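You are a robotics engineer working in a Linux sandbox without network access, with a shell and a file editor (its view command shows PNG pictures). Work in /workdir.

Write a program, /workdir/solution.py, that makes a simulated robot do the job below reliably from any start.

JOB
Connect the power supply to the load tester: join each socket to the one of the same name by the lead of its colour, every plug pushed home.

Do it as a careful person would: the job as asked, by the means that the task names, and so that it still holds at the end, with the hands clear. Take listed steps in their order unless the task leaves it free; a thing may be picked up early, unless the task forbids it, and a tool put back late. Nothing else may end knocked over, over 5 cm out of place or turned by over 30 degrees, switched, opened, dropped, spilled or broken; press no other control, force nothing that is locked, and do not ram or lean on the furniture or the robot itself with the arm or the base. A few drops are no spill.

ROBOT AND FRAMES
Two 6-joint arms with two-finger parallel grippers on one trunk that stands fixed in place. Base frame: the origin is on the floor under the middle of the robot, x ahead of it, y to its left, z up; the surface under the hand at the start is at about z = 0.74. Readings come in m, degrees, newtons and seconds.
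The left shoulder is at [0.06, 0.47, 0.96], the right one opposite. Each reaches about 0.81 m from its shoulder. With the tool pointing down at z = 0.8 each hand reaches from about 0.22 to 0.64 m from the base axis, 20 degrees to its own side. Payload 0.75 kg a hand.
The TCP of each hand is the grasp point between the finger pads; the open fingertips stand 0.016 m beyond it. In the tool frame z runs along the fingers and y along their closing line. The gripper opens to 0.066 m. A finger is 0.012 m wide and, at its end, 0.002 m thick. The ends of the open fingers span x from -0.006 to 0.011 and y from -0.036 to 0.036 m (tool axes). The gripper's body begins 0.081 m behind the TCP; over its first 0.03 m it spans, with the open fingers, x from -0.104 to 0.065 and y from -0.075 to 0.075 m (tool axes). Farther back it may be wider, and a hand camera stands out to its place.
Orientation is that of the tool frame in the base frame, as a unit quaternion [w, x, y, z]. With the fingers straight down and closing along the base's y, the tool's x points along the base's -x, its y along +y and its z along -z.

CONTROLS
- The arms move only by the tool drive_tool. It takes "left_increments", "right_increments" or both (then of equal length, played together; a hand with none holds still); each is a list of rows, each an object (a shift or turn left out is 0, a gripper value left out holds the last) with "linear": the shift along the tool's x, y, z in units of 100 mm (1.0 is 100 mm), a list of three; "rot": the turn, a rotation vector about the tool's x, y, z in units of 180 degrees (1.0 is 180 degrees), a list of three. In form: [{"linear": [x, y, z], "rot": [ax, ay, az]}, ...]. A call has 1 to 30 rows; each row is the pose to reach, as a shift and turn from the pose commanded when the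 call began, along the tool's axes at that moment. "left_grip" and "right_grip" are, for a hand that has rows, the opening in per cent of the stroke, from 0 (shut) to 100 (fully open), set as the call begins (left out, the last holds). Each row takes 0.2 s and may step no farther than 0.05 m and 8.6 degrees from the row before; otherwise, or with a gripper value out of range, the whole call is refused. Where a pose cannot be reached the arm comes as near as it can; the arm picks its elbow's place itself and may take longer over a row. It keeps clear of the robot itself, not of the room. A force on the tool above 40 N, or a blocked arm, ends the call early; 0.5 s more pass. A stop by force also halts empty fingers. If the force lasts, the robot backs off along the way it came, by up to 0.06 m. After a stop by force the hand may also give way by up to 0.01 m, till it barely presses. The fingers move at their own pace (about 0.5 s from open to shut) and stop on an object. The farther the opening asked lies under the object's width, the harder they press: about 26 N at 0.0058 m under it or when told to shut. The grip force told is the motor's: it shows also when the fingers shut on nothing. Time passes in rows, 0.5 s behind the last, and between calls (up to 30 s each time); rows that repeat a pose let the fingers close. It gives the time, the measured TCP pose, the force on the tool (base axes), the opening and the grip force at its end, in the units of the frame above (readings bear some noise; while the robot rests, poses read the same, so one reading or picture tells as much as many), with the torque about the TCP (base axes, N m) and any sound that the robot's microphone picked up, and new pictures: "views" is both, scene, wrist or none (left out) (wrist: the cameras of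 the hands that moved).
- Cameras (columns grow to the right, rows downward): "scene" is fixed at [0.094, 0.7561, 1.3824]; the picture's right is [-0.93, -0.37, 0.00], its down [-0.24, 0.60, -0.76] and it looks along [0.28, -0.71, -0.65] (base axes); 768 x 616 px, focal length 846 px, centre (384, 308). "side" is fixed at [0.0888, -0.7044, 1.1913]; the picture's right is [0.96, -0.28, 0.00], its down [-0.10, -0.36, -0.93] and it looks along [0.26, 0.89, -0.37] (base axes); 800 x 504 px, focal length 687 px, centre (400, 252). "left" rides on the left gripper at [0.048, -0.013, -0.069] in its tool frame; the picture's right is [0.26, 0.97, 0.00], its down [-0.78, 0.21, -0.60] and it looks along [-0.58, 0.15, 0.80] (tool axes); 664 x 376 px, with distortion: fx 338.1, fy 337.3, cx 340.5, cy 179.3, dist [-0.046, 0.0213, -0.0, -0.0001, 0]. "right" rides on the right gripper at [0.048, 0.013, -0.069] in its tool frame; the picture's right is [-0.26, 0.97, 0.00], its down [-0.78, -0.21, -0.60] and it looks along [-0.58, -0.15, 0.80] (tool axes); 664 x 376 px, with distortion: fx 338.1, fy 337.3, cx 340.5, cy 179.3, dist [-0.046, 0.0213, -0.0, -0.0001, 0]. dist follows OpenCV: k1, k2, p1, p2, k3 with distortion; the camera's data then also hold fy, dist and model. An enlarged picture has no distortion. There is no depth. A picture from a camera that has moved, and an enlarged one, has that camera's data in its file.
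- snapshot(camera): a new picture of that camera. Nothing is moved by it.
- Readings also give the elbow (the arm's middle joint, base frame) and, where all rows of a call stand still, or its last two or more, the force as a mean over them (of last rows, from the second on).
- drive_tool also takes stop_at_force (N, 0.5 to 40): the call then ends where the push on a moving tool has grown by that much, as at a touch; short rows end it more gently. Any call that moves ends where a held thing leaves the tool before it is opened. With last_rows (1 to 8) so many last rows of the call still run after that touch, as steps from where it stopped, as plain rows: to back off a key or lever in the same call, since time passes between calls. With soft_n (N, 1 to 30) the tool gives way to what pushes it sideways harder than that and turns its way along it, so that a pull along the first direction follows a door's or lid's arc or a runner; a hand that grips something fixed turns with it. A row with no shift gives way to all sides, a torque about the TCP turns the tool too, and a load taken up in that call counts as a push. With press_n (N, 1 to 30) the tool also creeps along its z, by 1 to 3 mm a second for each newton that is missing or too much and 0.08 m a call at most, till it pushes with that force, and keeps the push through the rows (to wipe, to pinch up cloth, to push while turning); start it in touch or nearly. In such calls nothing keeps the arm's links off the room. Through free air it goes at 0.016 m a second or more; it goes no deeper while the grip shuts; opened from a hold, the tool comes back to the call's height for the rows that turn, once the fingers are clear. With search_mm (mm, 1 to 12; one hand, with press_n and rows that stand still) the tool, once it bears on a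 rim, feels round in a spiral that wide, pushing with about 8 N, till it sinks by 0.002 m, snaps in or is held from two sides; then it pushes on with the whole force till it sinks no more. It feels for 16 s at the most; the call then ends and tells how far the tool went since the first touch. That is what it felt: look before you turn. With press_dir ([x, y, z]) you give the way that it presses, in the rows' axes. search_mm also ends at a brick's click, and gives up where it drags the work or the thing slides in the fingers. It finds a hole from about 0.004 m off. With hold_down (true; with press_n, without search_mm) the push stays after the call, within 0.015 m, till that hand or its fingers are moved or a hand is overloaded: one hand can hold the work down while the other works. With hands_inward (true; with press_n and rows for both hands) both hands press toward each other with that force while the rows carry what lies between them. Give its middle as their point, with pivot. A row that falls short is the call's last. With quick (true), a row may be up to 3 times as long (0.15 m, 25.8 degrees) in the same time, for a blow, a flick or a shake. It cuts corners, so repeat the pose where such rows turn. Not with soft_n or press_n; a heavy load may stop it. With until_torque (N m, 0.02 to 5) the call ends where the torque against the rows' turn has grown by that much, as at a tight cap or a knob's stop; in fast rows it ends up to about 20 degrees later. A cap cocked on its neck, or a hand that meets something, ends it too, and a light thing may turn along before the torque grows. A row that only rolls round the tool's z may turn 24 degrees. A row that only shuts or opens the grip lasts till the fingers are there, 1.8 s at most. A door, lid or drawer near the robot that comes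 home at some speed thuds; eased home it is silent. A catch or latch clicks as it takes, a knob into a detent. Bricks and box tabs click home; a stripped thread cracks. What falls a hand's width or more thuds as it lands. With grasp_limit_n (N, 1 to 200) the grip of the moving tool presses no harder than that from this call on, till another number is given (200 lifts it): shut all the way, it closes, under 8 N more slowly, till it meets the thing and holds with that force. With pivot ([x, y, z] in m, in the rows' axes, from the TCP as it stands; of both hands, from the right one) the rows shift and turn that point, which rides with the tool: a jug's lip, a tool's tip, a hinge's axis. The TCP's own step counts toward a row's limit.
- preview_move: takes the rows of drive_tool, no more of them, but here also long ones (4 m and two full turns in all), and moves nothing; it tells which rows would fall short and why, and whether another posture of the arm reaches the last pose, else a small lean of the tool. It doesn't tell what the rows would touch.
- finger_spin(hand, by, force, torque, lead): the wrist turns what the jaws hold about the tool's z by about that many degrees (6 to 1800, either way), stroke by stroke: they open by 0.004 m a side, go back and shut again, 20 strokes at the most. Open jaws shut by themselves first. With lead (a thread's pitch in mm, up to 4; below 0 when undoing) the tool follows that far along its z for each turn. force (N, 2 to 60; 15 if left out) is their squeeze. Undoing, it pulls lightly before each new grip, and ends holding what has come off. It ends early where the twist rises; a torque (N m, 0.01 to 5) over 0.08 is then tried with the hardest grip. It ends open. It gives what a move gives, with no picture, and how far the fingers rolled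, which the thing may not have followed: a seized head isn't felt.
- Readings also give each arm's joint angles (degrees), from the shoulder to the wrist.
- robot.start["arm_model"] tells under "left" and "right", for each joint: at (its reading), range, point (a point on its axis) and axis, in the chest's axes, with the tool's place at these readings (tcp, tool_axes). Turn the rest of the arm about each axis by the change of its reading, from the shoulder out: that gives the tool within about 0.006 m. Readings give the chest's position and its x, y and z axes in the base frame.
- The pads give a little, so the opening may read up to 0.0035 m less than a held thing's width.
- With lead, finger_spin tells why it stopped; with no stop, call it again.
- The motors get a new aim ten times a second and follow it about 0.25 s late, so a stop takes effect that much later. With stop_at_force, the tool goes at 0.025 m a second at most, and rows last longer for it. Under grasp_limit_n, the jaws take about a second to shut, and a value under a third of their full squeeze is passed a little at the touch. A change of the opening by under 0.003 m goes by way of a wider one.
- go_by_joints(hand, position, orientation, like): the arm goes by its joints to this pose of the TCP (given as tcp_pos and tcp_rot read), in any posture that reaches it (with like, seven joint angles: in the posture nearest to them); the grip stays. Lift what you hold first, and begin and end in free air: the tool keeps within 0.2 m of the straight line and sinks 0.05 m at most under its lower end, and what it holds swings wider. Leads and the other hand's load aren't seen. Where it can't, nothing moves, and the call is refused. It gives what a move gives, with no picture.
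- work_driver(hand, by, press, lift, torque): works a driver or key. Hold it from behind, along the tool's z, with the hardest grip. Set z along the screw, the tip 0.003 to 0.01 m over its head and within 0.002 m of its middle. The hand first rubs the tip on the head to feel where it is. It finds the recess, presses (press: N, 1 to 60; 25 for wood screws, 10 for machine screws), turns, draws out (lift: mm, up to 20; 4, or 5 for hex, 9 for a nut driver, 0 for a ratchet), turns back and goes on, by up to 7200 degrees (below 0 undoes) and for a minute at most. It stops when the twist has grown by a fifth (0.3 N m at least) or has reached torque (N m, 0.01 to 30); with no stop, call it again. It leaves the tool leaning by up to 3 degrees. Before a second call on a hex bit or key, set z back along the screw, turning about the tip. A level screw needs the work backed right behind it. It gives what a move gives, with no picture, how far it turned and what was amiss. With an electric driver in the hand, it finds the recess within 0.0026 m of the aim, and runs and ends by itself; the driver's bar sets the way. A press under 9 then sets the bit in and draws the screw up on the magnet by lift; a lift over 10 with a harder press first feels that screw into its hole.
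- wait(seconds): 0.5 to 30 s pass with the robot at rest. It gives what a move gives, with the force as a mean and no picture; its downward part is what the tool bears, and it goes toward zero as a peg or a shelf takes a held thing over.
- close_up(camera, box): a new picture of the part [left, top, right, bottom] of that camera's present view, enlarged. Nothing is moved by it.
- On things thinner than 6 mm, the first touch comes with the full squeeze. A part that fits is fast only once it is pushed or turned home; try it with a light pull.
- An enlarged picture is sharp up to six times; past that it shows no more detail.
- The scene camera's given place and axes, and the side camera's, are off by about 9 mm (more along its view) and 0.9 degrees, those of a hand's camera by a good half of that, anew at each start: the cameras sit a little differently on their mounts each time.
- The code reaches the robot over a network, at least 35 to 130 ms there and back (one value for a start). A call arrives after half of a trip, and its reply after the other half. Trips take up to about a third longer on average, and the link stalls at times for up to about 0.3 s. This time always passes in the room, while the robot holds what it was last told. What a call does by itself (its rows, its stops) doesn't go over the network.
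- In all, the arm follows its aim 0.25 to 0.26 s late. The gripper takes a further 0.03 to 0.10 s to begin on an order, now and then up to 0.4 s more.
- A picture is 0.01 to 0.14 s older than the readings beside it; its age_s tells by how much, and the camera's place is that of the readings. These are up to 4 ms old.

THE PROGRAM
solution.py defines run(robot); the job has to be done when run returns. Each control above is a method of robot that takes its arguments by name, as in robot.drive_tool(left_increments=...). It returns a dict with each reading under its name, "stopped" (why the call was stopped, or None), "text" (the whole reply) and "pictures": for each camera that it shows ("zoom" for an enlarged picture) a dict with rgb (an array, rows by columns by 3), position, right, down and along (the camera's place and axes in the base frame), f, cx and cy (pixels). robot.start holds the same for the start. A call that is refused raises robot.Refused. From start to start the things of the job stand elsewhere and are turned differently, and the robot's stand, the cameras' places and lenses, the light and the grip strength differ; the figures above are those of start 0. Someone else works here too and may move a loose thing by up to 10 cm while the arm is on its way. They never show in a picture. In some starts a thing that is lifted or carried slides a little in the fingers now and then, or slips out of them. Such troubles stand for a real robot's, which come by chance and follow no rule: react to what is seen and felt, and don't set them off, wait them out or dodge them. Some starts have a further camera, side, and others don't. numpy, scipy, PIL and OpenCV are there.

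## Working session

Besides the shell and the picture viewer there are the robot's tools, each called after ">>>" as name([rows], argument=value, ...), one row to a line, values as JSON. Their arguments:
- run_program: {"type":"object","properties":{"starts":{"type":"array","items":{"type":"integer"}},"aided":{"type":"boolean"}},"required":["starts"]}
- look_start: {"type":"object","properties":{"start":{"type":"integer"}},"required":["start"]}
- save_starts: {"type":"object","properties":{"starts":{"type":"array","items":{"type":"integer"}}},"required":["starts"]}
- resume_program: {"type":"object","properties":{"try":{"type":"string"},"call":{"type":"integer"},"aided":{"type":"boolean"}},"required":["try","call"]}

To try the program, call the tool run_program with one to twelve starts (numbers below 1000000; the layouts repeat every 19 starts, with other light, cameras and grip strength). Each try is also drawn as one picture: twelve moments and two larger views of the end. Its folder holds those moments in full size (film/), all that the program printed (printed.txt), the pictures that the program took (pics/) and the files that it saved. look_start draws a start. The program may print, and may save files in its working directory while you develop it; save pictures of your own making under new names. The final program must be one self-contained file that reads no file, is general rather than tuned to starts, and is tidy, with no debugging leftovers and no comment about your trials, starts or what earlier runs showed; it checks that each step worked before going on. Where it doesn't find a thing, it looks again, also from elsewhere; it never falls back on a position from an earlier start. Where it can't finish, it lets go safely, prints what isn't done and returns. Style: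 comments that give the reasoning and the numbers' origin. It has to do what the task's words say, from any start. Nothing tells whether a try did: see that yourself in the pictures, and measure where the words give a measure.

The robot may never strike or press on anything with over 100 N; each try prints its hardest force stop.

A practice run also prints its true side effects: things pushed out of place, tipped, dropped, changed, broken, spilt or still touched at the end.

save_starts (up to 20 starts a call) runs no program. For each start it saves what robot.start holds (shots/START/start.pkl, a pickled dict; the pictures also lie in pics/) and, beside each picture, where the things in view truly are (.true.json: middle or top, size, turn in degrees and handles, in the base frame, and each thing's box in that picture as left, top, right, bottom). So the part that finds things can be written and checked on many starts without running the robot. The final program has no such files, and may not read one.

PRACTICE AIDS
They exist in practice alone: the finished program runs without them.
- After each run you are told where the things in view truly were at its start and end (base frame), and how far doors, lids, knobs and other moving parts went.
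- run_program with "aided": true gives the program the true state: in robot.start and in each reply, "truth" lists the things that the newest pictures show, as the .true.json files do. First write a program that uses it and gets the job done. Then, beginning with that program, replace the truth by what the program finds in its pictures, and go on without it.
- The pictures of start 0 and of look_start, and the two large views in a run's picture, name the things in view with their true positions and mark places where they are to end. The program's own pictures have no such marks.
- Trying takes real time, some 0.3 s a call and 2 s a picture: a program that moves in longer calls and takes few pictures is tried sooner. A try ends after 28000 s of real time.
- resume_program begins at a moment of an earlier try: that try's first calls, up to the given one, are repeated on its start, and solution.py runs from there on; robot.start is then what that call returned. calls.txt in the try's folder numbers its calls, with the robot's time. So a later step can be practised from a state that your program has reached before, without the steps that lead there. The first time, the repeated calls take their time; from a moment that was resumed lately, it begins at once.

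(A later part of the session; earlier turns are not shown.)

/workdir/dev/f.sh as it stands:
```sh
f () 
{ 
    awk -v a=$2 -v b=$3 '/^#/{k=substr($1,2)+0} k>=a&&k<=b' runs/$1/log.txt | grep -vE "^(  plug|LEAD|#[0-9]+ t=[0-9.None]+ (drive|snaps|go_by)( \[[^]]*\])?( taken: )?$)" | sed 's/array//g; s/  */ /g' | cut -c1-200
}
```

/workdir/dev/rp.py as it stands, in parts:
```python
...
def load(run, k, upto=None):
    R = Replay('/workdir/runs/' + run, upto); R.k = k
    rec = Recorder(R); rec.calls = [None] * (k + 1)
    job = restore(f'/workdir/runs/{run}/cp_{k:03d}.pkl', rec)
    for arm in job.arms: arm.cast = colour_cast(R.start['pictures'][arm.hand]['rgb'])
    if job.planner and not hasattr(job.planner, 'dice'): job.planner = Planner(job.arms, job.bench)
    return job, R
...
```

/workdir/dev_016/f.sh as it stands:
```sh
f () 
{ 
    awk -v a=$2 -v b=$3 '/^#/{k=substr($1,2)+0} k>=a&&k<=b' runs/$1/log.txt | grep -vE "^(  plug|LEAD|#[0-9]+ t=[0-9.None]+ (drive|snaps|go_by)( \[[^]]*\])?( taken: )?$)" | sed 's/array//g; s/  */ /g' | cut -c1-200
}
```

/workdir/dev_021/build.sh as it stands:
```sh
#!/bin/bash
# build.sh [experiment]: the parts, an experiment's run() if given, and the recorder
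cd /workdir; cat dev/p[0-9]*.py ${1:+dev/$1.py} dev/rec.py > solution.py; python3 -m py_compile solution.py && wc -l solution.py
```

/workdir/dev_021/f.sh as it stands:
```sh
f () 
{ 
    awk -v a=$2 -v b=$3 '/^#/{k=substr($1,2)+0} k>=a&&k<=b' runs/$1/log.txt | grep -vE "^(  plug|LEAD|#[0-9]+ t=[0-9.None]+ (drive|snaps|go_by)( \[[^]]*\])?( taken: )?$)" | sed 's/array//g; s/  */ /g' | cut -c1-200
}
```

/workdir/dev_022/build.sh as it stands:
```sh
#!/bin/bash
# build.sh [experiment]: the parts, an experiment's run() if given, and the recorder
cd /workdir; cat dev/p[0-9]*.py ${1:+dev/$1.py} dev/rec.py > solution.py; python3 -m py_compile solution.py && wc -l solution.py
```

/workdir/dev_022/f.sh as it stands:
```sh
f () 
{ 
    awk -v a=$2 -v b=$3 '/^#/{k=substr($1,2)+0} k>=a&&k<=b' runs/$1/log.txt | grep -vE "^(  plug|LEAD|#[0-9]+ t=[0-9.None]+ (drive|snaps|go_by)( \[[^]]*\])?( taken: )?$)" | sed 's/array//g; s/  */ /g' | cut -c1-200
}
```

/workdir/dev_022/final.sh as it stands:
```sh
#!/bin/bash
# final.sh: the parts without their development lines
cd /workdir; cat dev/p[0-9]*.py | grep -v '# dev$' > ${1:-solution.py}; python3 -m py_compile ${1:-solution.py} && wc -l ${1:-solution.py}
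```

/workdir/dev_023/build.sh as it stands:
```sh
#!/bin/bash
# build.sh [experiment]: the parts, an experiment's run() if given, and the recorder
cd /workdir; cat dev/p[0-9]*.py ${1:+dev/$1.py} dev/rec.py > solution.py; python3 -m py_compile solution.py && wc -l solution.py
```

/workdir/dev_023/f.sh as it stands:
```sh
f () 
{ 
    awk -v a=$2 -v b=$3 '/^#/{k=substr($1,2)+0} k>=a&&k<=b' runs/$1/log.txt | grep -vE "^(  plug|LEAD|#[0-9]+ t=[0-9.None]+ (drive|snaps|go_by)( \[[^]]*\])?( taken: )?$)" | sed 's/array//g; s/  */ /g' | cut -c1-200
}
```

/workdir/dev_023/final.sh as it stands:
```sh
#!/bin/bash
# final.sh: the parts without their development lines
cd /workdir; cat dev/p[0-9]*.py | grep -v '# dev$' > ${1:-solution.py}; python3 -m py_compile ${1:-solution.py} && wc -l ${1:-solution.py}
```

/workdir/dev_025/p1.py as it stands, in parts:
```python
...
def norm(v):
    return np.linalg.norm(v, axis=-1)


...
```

View /workdir/v/a.jpg

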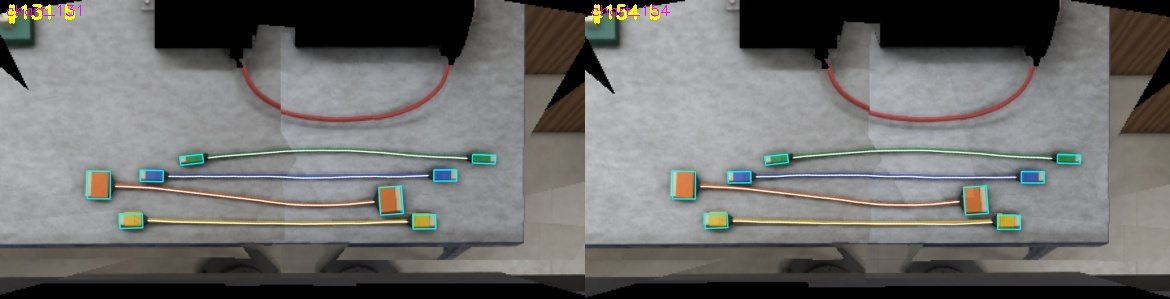

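```bash
cd /workdir; cat > dev/t49.py <<'E'
import pickle, numpy as np, glob, sys
np.set_printoptions(precision=1,suppress=True,linewidth=200)
rows=[]; big=[]
for f in sorted(sum((glob.glob(f'runs/{a}_*/calls.pkl') for a in sys.argv[1:]),[])):
    c=pickle.load(open(f,'rb')); shut={}
    for k in range(1,len(c)):
        n,kw,r=c[k]; p=c[k-1][2]
        if isinstance(r,str) or isinstance(p,str): continue
        for h in ('left','right'):
            F=np.linalg.norm(r[h+'_force'])
            if F>27 and r[h+'_tcp_pos'][2]<0.765: big.append((round(F),f[5:18],k,h,np.array(r[h+'_tcp_pos'])*1000,round(r[h+'_width']*1000)))
            g=kw.get(h+'_grip')
            if g==0 and r[h+'_tcp_pos'][2]<0.8: shut[h]=r[h+'_tcp_pos'][2]
            elif g and h in shut:
                z=shut.pop(h); Fz=p.get(h+'_mean force',p[h+'_force'])
                if p[h+'_tcp_pos'][2]<0.772 and p[h+'_width']>0.002: rows.append((p[h+'_width']>0.008,Fz[2],np.linalg.norm(Fz),(p[h+'_tcp_pos'][2]-z)*1000))
a=np.array(rows,float)
for plug in (1,0):
    b=a[a[:,0]==plug]; print('plug' if plug else 'cable',len(b))
    for j,n in ((1,'Fz'),(2,'F'),(3,'dz')): print(n,np.percentile(b[:,j],[0,10,25,50,75,90,97,100]))
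for b in sorted(big,key=lambda b:-b[0])[:12]: print(*b)
E
python3 dev/t49.py 031 032; echo; python3 dev/t49.py 032 | tail -12
```

```text
Traceback (most recent call last):
  File "/workdir/dev/t49.py", line 10, in <module>
    F=np.linalg.norm(r[h+'_force'])
                     ~^^^^^^^^^^^^
KeyError: 'left_force'
Traceback (most recent call last):
  File "/workdir/dev/t49.py", line 10, in <module>
    F=np.linalg.norm(r[h+'_force'])
                     ~^^^^^^^^^^^^
KeyError: 'left_force'
```

```bash
cd /workdir; sed -i "s/F=np.linalg.norm(r\[h+'_force'\])/F=np.linalg.norm(r.get(h+'_force',r.get(h+'_mean force',[0])))/; s/Fz=p.get(h+'_mean force',p\[h+'_force'\])/Fz=p.get(h+'_mean force',p.get(h+'_force',[0,0,0]))/; s/if isinstance(r,str) or isinstance(p,str): continue/if isinstance(r,str) or isinstance(p,str) or 'left_tcp_pos' not in r or 'left_tcp_pos' not in p: continue/" dev/t49.py; python3 dev/t49.py 031 032; echo; python3 dev/t49.py 032 | tail -6
```

```text
plug 161
Fz [-0.3  0.4  0.8  1.3  3.1  6.5  9.9 25.9]
F [ 0.3  0.9  1.4  2.4  4.1  7.1 10.8 33.7]
dz [-7.8 -0.8  0.   0.9  2.1  3.5  4.3  6.6]
cable 66
Fz [0.  0.6 1.1 1.7 3.1 5.3 7.8 8.8]
F [0.3 1.3 1.9 2.9 3.8 6.1 9.1 9.3]
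dz [-1.8 -0.4  0.1  0.6  1.7  2.5  3.6  4.5]
36 031_start2029 25 left [449.4 279.  759.3] 17
29 031_start2014 80 left [454.7 211.  758.2] 16
29 031_start2029 38 left [453.6 299.3 759.4] 16
28 031_start2014 81 left [454.9 210.8 758.2] 16
27 031_start2014 63 right [446.2 -74.9 763.4] 14
27 031_start2015 72 left [511.3 192.9 758.8] 16

F [ 0.3  0.9  1.4  2.4  4.   7.4 11.  22.4]
dz [-7.8 -0.8 -0.   0.8  2.3  4.   5.5  6.6]
cable 25
Fz [0.2 0.3 1.  1.2 3.2 5.4 8.2 8.8]
F [0.3 1.1 1.6 2.9 3.8 7.2 8.7 9.1]
dz [-1.8 -0.5  0.1  0.5  1.8  2.6  3.9  4.5]
```

```bash
cd /workdir; cat dev/e21.py; source dev/f.sh; f 031_start2021 383 402 | cut -c1-150; f 032_start3018 41 62 | cut -c1-150
```

```text
_present, DROPPED = Job.present, []
def present(self, landing):
    dice = random.Random(int(1e4 * self.rig.robot.start['left_tcp_pos'][1]) + len(DROPPED))
    colour, hands = self.lead.colour, self.hands
    if len(self.loops) < 2 or colour in DROPPED or len(DROPPED) >= 2 or landing or (len(self.loops) == 2 and len(hands.holds) == 2):
        return _present(self, landing)
    DROPPED.append(colour)
    when, count, hold = dice.choice((1, 2, 2, 2)), [0], dice.choice(hands.holds + hands.holds[-1:])
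    def carry(*a, **k):
        Hands.carry(hands, *a, **k); count[0] += 1
        if count[0] == when:
            STORY.append(f'DROP{colour[0]}{hold.end}/{len(hands.holds)}.{when}')
            print('DROP', colour, hold.end, when, file=LOG)
            del hands.carry
            with contextlib.suppress(Setback):
                self.rig.rest([hold.arm], 4, {hold.arm: min(hold.arm.opening + 0.014, STROKE)})
            with contextlib.suppress(Setback):
                self.rig.rest([hold.arm], 4, {hold.arm: 0})
            hands.check()
    hands.carry = carry
    try:
        _present(self, landing)
    finally:
        hands.__dict__.pop('carry', None)
Job.present = present
PLAN y+ 0.0 y None
inspect ('blue', 0) 51 59 1.0 [-0.6 0. 0.1 -0.1 0.1 0.9]
inspect ('orange', 0) 77 99 1.0 [-0.7 0.2 0.3 0.3 0.5 -0.1]
inspect ('blue', 0) 69 83 1.0 [-0.5 -0.2 0. 0.1 -0. 1.2]
inspect ('orange', 0) 73 97 1.0 [-0.1 0.3 -0.2 -0. -0.3 0.4]
GAPS {'b0': 0.2, 'o0': 0.1} set()
TAKE left 0.00 plug [2. 0. 2.] (24, 0, 0)
refit left 2 [-2.4 4. 1.3 0.3 -0.3 1.8]
refit left 2 [-0.2 -0.1 -0.3 0. -0.4 -0.2]
down left [ 0.7 -0.6 -0.5 -0.1 -0.1 -0. ] [347. -21.3 745.6] [-1.8 1.9 1. ]
shut left 20.2 [ 0.5 0.2 0.2 -0. 0.1 -0.1]
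#396 t=1068.7 drive heard: thud
SETBACK the left hand has no proper hold on the yellow lead
PLAN y+ 0.0 y None
inspect ('blue', 0) 49 56 1.0 [-0.5 0.2 0.1 -0.1 0.1 0.6]
inspect ('orange', 0) 76 98 1.0 [-0.6 0.2 0.2 0.3 0.2 -0.5]
PLAN g> 2.84 g> r b g o y [295. 315.]
TAKE left 0.12 plug [2. 0. 2.] (12, -6, 0) right 0.04 plug [2. 0. 2.] (12, 0, 0)
refit left 2 [ 1.4 -0.5 0.9 -0.8 0.1 2.2]
refit right 2 [-3.5 -1.5 -2.8 -2. 0.5 0.7]
refit left 2 [ 0. -0.4 0.1 0.8 -0.1 -0. ]
refit right 2 [-0.8 0.1 0. 2.5 -0. 0.7]
down left [-0.9 1.5 2. -0.4 0.1 -0.3] [457.4 324. 743.6] [ 2.3 -1.4 -1.4]
down right [-0. 0.2 0.2 0. -0.1 0.1] [ 436.6 -115.5 741.5] [ 2.5 2.9 -1.9]
shut left 12.3 [-1.3 -1.3 1.4 5.8 -0. -0.5]
shut right 12.1 [-0. -0.1 0.1 0.1 -0.1 0.1]
SETBACK the right hand has no proper hold on the green lead
PLAN r 1.67 r b g o y None
TAKE left 0.00 plug [2. 0. 2.] (24, 0, 0) right 0.00 plug [2. 0. 2.] (24, 0, 0)
```

```bash
cd /workdir; sed -n '1,9p;36,385p' dev/p2.py
```

```text
# ---------------------------------------------------------------- the things
# Sizes in mm, measured in close-up pictures of the parts.

COLOURS = ('orange', 'blue', 'red', 'yellow', 'green')
DARK = len(COLOURS)  # the fingers' "colour"
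# Hue and how far it may stray, in degrees, with the colour cast taken out. Overexposed yellow
# drifts to 60; green has no neighbour, and takes on the most from the light that other things throw.
class Solid:
    """A convex body between two rectangles that stand across one axis. Each rectangle
    is given as its place on that axis and its ranges on the other two, in mm."""

    def __init__(self, axis, first, second):
        corners = [np.insert([u, v], axis, at) for at, us, vs in (first, second) for u in us for v in vs]
        self.corners = np.array(corners, float) * MM
        # Corners are numbered in binary; a face is the four that agree in one bit.
        faces = [self.corners[[k for k in range(8) if (k >> bit & 1) == side]] for bit in range(3) for side in (0, 1)]
        normals = unit(np.array([np.cross(f[3] - f[0], f[2] - f[1]) for f in faces]))
        middles = np.mean(faces, 1)
        self.normals = normals * np.sign(((middles - self.corners.mean(0)) * normals).sum(1))[:, None]
        self.offsets = (self.normals * middles).sum(1)

    def outline(self, eye, pitch, trim, bevel=0.0):
        """Points on the silhouette as seen from `eye`: rows of place, direction, the way
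        out and the edge's number. Corners are left out by `trim`."""
        facing, rows = self.normals @ eye > self.offsets, [np.zeros((0, 10))]
        for k, bit in itertools.product(range(8), range(3)):
            sides = [2 * b + (k >> b & 1) for b in range(3) if b != bit]
            if k >> bit & 1 or facing[sides[0]] == facing[sides[1]]:
                continue
            a, b = self.corners[[k, k | 1 << bit]]
            along, length = unit(b - a), norm(b - a) - 2 * trim * MM
            count = max(2, int(round(length / MM / pitch)))
            points = (a + b) / 2 + np.outer((np.arange(count) + 0.5) / count - 0.5, along) * length
            ridge = self.normals[sides].sum(0)
            out = unit(np.cross(along, a - eye))
            out *= np.sign(out @ ridge)
            rows.append(np.c_[points + bevel * MM * (out - ridge), np.tile([*along, *out, 3 * k + bit], (count, 1))])
        return np.concatenate(rows)

    def entry(self, eye, points, grown=0.0):
        """Where the ray from `eye` through each point enters, as a share of the way to
        the point; infinite where it misses."""
        speed = (points - eye) @ self.normals.T
        share = (self.offsets + grown * MM - self.normals @ eye) / np.where(np.abs(speed) < 1e-12, 1e-12, speed)
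        enter = np.where(speed < 0, share, 0).max(-1)
        return np.where(enter <= np.where(speed >= 0, share, np.inf).min(-1), enter, np.inf)


class Edges:
    """Points on a thing's edges, each with the edge's direction, the way out of the
    coloured patch, the edge's number and the patch's colour."""

    def __init__(self, rows):
        self.rows = rows
        self.points, self.along, self.out = rows[:, :3], rows[:, 3:6], rows[:, 6:9]
        self.segment, self.colour = rows[:, 9].astype(int), rows[:, 10].astype(int)

    def only(self, chosen):
        return Edges(self.rows[chosen])


def tinted(rows, colour, first=0):
    return np.c_[rows[:, :9], rows[:, 9] + first, np.full(len(rows), colour)]


class Panel:
    """A box's panel. Its edges are those of the sockets' coloured frames."""
    depth = 2.5  # how far, in mm, the colour surely reaches in from an edge

    def __init__(self, box):
        rows = []
        for k, colour in enumerate(COLOURS):
            y, z = SOCKETS[box][colour]
            w, h = (WIDTH[colour] + FRAME_RIM) / 2, FRAME_HEIGHT[colour] / 2
            frame = Solid(0, *((x, (y - w, y + w), (z - h, z + h)) for x in (0, 1)))
            rows.append(tinted(frame.outline(socket_at(box, colour) - (1e3, 0, 0), 1.5, 2), k, 24 * k))
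        self.frames = Edges(np.concatenate(rows))
        depth, width, height = BOXES[box]
        self.case = Solid(0, *((x, (-width / 2, width / 2), (0, height)) for x in (0, depth)))

    def edges(self, eye):
        return self.frames


@functools.lru_cache(None)
class Plug:
    """A plug's shape, about its middle, with x along its nose: a cream nose, a coloured
    body with rounded edges, and a black boot that tapers to the cable."""
    depth = 1.5

    def __init__(self, colour):
        def section(x, half_width, half_height):
            return x, (-half_width, half_width), (-half_height, half_height)

        self.colour, half, nose = COLOURS.index(colour), WIDTH[colour] / 2, NOSE_HEIGHT[colour] / 2
        # In mm: the body is 25.8 long and 12.9 high, the nose 2.1 narrower on each side; the
        # boot sets out 1.6 narrower and ends a little thicker than the cable, of which the stub is the first 10.
        self.body = Solid(0, section(-12.9, half - 0.05, 6.45), section(12.9, half - 0.05, 6.45))
        self.nose = Solid(0, section(12.9, half - 2.1, nose), section(NOSE / MM, half - 2.1, nose))
        self.boot = Solid(0, section(-TAIL / MM, 3.6, 3.6), section(-12.9, half - 1.6, 5.0))
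        self.stub = Solid(0, section(-TAIL / MM - 10, 2.5, 2.5), section(-TAIL / MM, 2.5, 2.5))
        self.parts = (self.body, self.stub, self.boot, self.nose)

    def edges(self, eye):
        """Where the body's colour ends: its own silhouette, and the other parts' before it."""
        rows = self.body.outline(eye, pitch=1.0, trim=1.5, bevel=1.2)
        free = [part.entry(eye, rows[:, :3], 0.5) > 1 for part in (self.nose, self.boot)]
        found = [tinted(rows[free[0] & free[1]], self.colour)]
        for k, part in enumerate((self.nose, self.boot)):
            rows = part.outline(eye, pitch=1.0, trim=1.0) * np.r_[np.ones(6), -np.ones(3), 1]
            behind = self.body.entry(eye, rows[:, :3] - 0.8 * MM * rows[:, 6:9])
            found.append(tinted(rows[(behind > 0.98) & (behind < np.inf)], self.colour, 24 * (k + 1)))
        return Edges(np.concatenate(found))


class Fingers:
    """The two fingers at some opening, in the tool frame."""
    depth = 1.5

    def __init__(self, opening, length=30):
        def section(up, side):
            # In mm, from the fingers' outlines in the hands' pictures: a tip lies 16 beyond the TCP
            # and is 9.7 wide and 2.6 thick, and each of its four faces slopes from there.
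            inner = opening / MM / 2 + 0.05
            return (16.0 - up, (-1.5 - 0.358 * up, 8.2 + 0.207 * up),
                    (side * (inner + 0.098 * up), side * (inner + 2.6 + 0.416 * up)))

        self.top = (16.0 - length) * MM
        self.solids = [Solid(2, section(0, side), section(length, side)) for side in (-1, 1)]

    def edges(self, eye):
        rows = np.concatenate([tinted(solid.outline(eye, 1.0, 0.5), DARK, 24 * k)
                               for k, solid in enumerate(self.solids)])
        return Edges(rows[rows[:, 2] > self.top + 1e-5])


@functools.lru_cache(None)
def hand_points(opening):
    """Points on the outside of the fingers, the rail and both camera mounts, in the tool frame.
    The body's extent is the one that the task gives."""
    fingers = Fingers(opening, 65).solids
    points = [(1 - k) * solid.corners[:4] + k * solid.corners[4:] for solid in fingers for k in np.linspace(0, 1, 7)]
    rail = itertools.product((-22, 22), np.linspace(-75, 75, 16), (-72, -95))
    front = itertools.product(np.linspace(-104, -30, 5), (-22, 22), [-81])
    rear = itertools.product((40, 65), (-25, 25), (-57, -81))
    return np.concatenate(points + [np.array([*rail, *front, *rear]) * MM])


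# ---------------------------------------------------------------- pictures

def colour_scores(rgb):
    """For each pixel and each of COLOURS, 0 to 1: how surely it has that colour. The last
    score is darkness, as a logarithm, so that its steps don't depend on the exposure."""
    hsv = cv2.cvtColor(np.float32(rgb) / 255, cv2.COLOR_RGB2HSV)
    # The cream noses are saturated by up to a quarter, and in near black the hue is only grain.
    vivid = np.clip((hsv[..., 1] - 0.24) / 0.16, 0, 1) * np.clip((hsv[..., 1] * hsv[..., 2] - 0.04) / 0.04, 0, 1)
    scores = []
    for colour in COLOURS:
        hue, spread = HUES[colour]
        off = np.abs((hsv[..., 0] - hue + 180) % 360 - 180)
        scores.append(vivid * np.clip((spread - off) / 4 + 0.5, 0, 1))
    return np.stack(scores + [-np.log(np.clip(hsv[..., 2], 0.2, 0.6))], -1)


def colour_cast(rgb):
    """A camera's gain for red, green and blue, from a picture that mostly shows the grey table:
    the middling tint of what is neither dark, nor blown out, nor more coloured than a cast can make it."""
    pixels = np.float32(rgb).reshape(-1, 3)
    high, low = pixels.max(1), pixels.min(1)
    grey = pixels[(high > 70) & (high < 250) & (low > 0.62 * high)]
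    return np.median(grey / grey.mean(1, keepdims=True), 0) if len(grey) else np.ones(3)


def sample(image, uv):
    uv = np.float32(uv)
    return cv2.remap(image, uv[..., 0], uv[..., 1], cv2.INTER_LINEAR, borderMode=cv2.BORDER_REPLICATE)


class View:
    """A picture with its camera's lens. `screens` lists what is known to block the sight:
    (solid, the camera's pose in that solid's frame, margin in mm)."""

    def __init__(self, picture, cast):
        # All channels are cut off at one level, so that what was blown out stays white.
        self.rgb = np.float32(np.minimum(picture['rgb'] / cast, 255 / cast.max()))
        self.size = np.array(self.rgb.shape[1::-1])
        self.f = np.array([picture['f'], picture.get('fy', picture['f'])])
        # The centre is given from the picture's corner; pixels are counted by their middles.
        self.centre = np.array([picture['cx'], picture['cy']]) - 0.5
        self.k1, self.k2 = picture.get('dist', (0, 0))[:2]
        axes = np.array([picture['right'], picture['down'], picture['along']]).T
        self.read = pose(picture['position'], Rotation.from_matrix(axes).as_matrix())
        self.screens = []
        self.arm = self.q = self.opening = None  # whose camera took it, at what joint angles and opening

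    def fingers(self, margin):
        """The hand's own fingers, as screens."""
        return [(solid, self.arm.mount, margin) for solid in Fingers(self.opening, 75).solids]

    def project(self, X):
        xy = X[..., :2] / np.maximum(X[..., 2:], 1e-3)
        r2 = np.minimum((xy ** 2).sum(-1, keepdims=True), 3.0)
        return xy * (1 + self.k1 * r2 + self.k2 * r2 ** 2) * self.f + self.centre

    def rays(self, uv):
        bent = (np.asarray(uv, float) - self.centre) / self.f
        xy = bent
        for _ in range(4):
            r2 = (xy ** 2).sum(-1, keepdims=True)
            xy = bent / (1 + self.k1 * r2 + self.k2 * r2 ** 2)
        return unit(np.concatenate([xy, np.ones_like(xy[..., :1])], -1))

    def shows(self, X):
        """Which points, in the camera's axes, are in the picture and not hidden."""
        uv = self.project(X)
        seen = ((uv >= 3) & (uv <= self.size - 4)).all(-1) & (X[..., 2] > 0.01)
        for solid, camera, margin in self.screens:
            seen &= solid.entry(camera[:3, 3], place(camera, X), margin) >= 1
        return seen


def find_edges(view, uv, normal, colour, reach, depth):
    """Look along each normal, up to `reach` pixels, for the place where its colour ends.
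    The colour is to fill `depth` pixels before it. Gives the offsets and their worth."""
    side = int(np.clip(depth, 2, 5))
    steps = np.arange(-reach - side, reach + side + 1)
    scores = colour_scores(sample(view.rgb, uv[:, None] + steps[:, None] * normal[:, None]))
    total = np.cumsum(scores[np.arange(len(uv)), :, colour], 1)
    total = np.pad(total, ((0, 0), (1, 0)))
    fall = (2 * total[:, side:-side] - total[:, :-2 * side] - total[:, 2 * side:]) / side
    places = np.arange(fall.shape[1]) - reach - 0.5
    # Of two like steps, the one nearer to where it was expected is taken.
    best = np.argmax(fall - 0.3 * (places / (reach + 1)) ** 2, 1)
    offset, worth = places[best], fall[np.arange(len(uv)), best]
    # Finer: where the pixels are half way between the colours on the two sides.
    half = min(side + 0.5, 3.0)
    steps = np.linspace(-half, half, 13)
    for _ in range(2):
        line = sample(view.rgb, uv[:, None] + (offset[:, None] + steps)[..., None] * normal[:, None])
        line = line - 0.7 * line.mean(-1, keepdims=True)
        inner, outer = line[:, :2].mean(1), line[:, -2:].mean(1)
        change = inner - outer
        share = np.einsum('nkc,nc->nk', line - outer[:, None], change) / ((change ** 2).sum(1)[:, None] + 1)
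        share = np.clip(share, -0.2, 1.2)
        offset = offset + np.clip((share.mean(1) - 0.5) * 2 * half * 13 / 12, -1.5, 1.5)
    return offset, np.clip((worth - 0.25) / 0.3, 0, 1) * np.clip(norm(change) / 12, 0, 1)


class Fit:
    """A thing's pose in a camera's axes, what the picture alone tells of it (the
    curvature and slope of its misfit for a step), and how many edge points were found."""

    def __init__(self, T, information, pull, found, expected):
        self.T, self.information, self.pull = T, information, pull
        self.found, self.share = found, found / max(expected, 1)
        self.expected = expected  # dev


def fit_edges(view, thing, T, prior, spread, reaches=(4, 2, 1, 0.5)):
    """Move the pose T till the thing's edges lie on the picture's. `prior` is the pose
    believed beforehand and `spread` the covariance of a step from it. The search narrows
    through `reaches`, in mm."""
    stiffness = np.linalg.inv(spread)
    for reach in reaches:
        edges = thing.edges(inverse(T)[:3, 3])
        edges = edges.only(view.shows(place(T, edges.points)))
        points = edges.points
        if len(points) < 6:
            return Fit(T, np.zeros((6, 6)), np.zeros(6), 0, len(points))
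        scale = view.f[0] * MM / place(T, points.mean(0))[2]
        pixels = int(np.clip(round(reach * scale), 2, 150))
        uv, along, out = (view.project(place(T, points + 1e-4 * way)) for way in (0, edges.along, edges.out))
        normal = unit(along - uv)[:, ::-1] * (1, -1)
        normal *= np.where((normal * (out - uv)).sum(1) < 0, -1, 1)[:, None]
        offset, worth = find_edges(view, uv, normal, edges.colour, pixels, thing.depth * scale)
        target = uv + offset[:, None] * normal
        # The points of one edge share its error, so together they count as two or three.
        crowd = np.maximum(np.bincount(edges.segment)[edges.segment] / 2.5, 1)
        noise = np.hypot(0.2, 0.04 * scale)  # pixels of grain, and mm by which the shapes are off

        def misses(pose_):
            return ((view.project(place(pose_, points)) - target) * normal).sum(1)

        # Points on a wrong edge lose their weight as the band narrows.
        for narrowing in (0.7, 0.45, 0.3, 0.2):
            miss = misses(T)
            J = np.stack([(misses(stepped(T, d)) - miss) / 1e-5 for d in np.eye(6) * 1e-5], 1)
            band = max(pixels * narrowing, 2 * noise)
            weight = worth / (1 + (miss / band) ** 2) ** 2 / crowd / max(noise, band / 3) ** 2
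            information = J.T @ (weight[:, None] * J)
            pull = J.T @ (weight * miss)
            step = -np.linalg.solve(information + stiffness, pull + stiffness @ step_to(prior, T))
            T = stepped(T, step)
    hit = (worth > 0.3) & (np.abs(misses(T)) < max(0.9, 0.25 * scale))
    fit = Fit(T, information, pull + information @ step, int(hit.sum()), len(points))
    fit.edges, fit.hit, fit.target, fit.normal, fit.worth, fit.miss = edges, hit, target, normal, worth, misses(T) / scale  # dev
    return fit


def spread_of(shift, angle):
    """The covariance of a step that scatters by so many mm and degrees."""
    return np.diag(np.r_[np.ones(3) * shift * MM, np.ones(3) * angle * DEG] ** 2)


def frame_blobs(view):
    """Hollow patches of colour, as (colour, ray to the middle, angular width)."""
    blobs, scores = [], colour_scores(view.rgb)
    for k, colour in enumerate(COLOURS):
        mask = np.uint8(scores[..., k] > 0.4)
        for contour in cv2.findContours(mask, cv2.RETR_EXTERNAL, cv2.CHAIN_APPROX_SIMPLE)[0]:
            hull = cv2.convexHull(contour)
            moments = cv2.moments(hull)
            if moments['m00'] < 40:
                continue
            middle = np.array([moments['m10'], moments['m01']]) / moments['m00']
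            core = middle + 0.25 * (hull[:, 0] - middle)
            if sample(np.float32(mask), core[None]).mean() < 0.35:
                blobs.append((colour, view.rays(middle), max(cv2.minAreaRect(hull)[1]) / view.f[0]))
    return blobs


def find_panel(view, camera, box, table):
    """Find a box by its pattern of frames, knowing only that it stands on the table and
    faces the robot. Gives its Fit, or None."""
    blobs, best, R = frame_blobs(view), None, camera[:3, :3].T
    tried = set()
    # Two frames fix the box's place; a third has to bear it out, within about half a frame's height.
    for pair in itertools.combinations(blobs, 2):
        if pair[0][0] == pair[1][0]:
            continue
        across = [np.eye(3) - np.outer(ray, ray) for _, ray, _ in pair]
        shift = -np.linalg.solve(sum(across) + 1e-9 * np.eye(3),
                                 sum(A @ R @ socket_at(box, b[0]) for A, b in zip(across, pair)))
        T = pose(shift, R)
        if shift[2] < 0.03 or abs((camera @ T)[2, 3] - table) > 0.06:
            continue
        matched = {}
        for k, (colour, ray, width) in enumerate(blobs):
            X = place(T, socket_at(box, colour))
            size = width * norm(X) / MM / (WIDTH[colour] + FRAME_RIM)
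            if norm(X - ray * (X @ ray)) < 0.011 and 0.5 < size < 1.9:
                matched[colour] = k
        key = tuple(sorted(matched.values()))
        if len(matched) < 3 or key in tried:
            continue
        tried.add(key)

        def misses(step):
            X = place(stepped(T, step), [socket_at(box, blobs[k][0]) for k in key])
            return np.r_[(unit(X) - [blobs[k][1] for k in key]).ravel() / 0.004, step[3:] / (4 * DEG)]

        near = stepped(T, least_squares(misses, np.zeros(6), loss='soft_l1', x_scale=0.01).x)
        fit = fit_edges(view, Panel(box), near, T, spread_of(40, 5))
        # Three frames have about 150 edge points.
        if fit.found > 70 and (best is None or fit.found > best.found):
            best = fit
    return best
```

```bash
cd /workdir; bash dev/final.sh /workdir/dev_025/final.py; bash dev/build.sh e21
```

```text
2268 /workdir/dev_025/final.py
2446 solution.py
```

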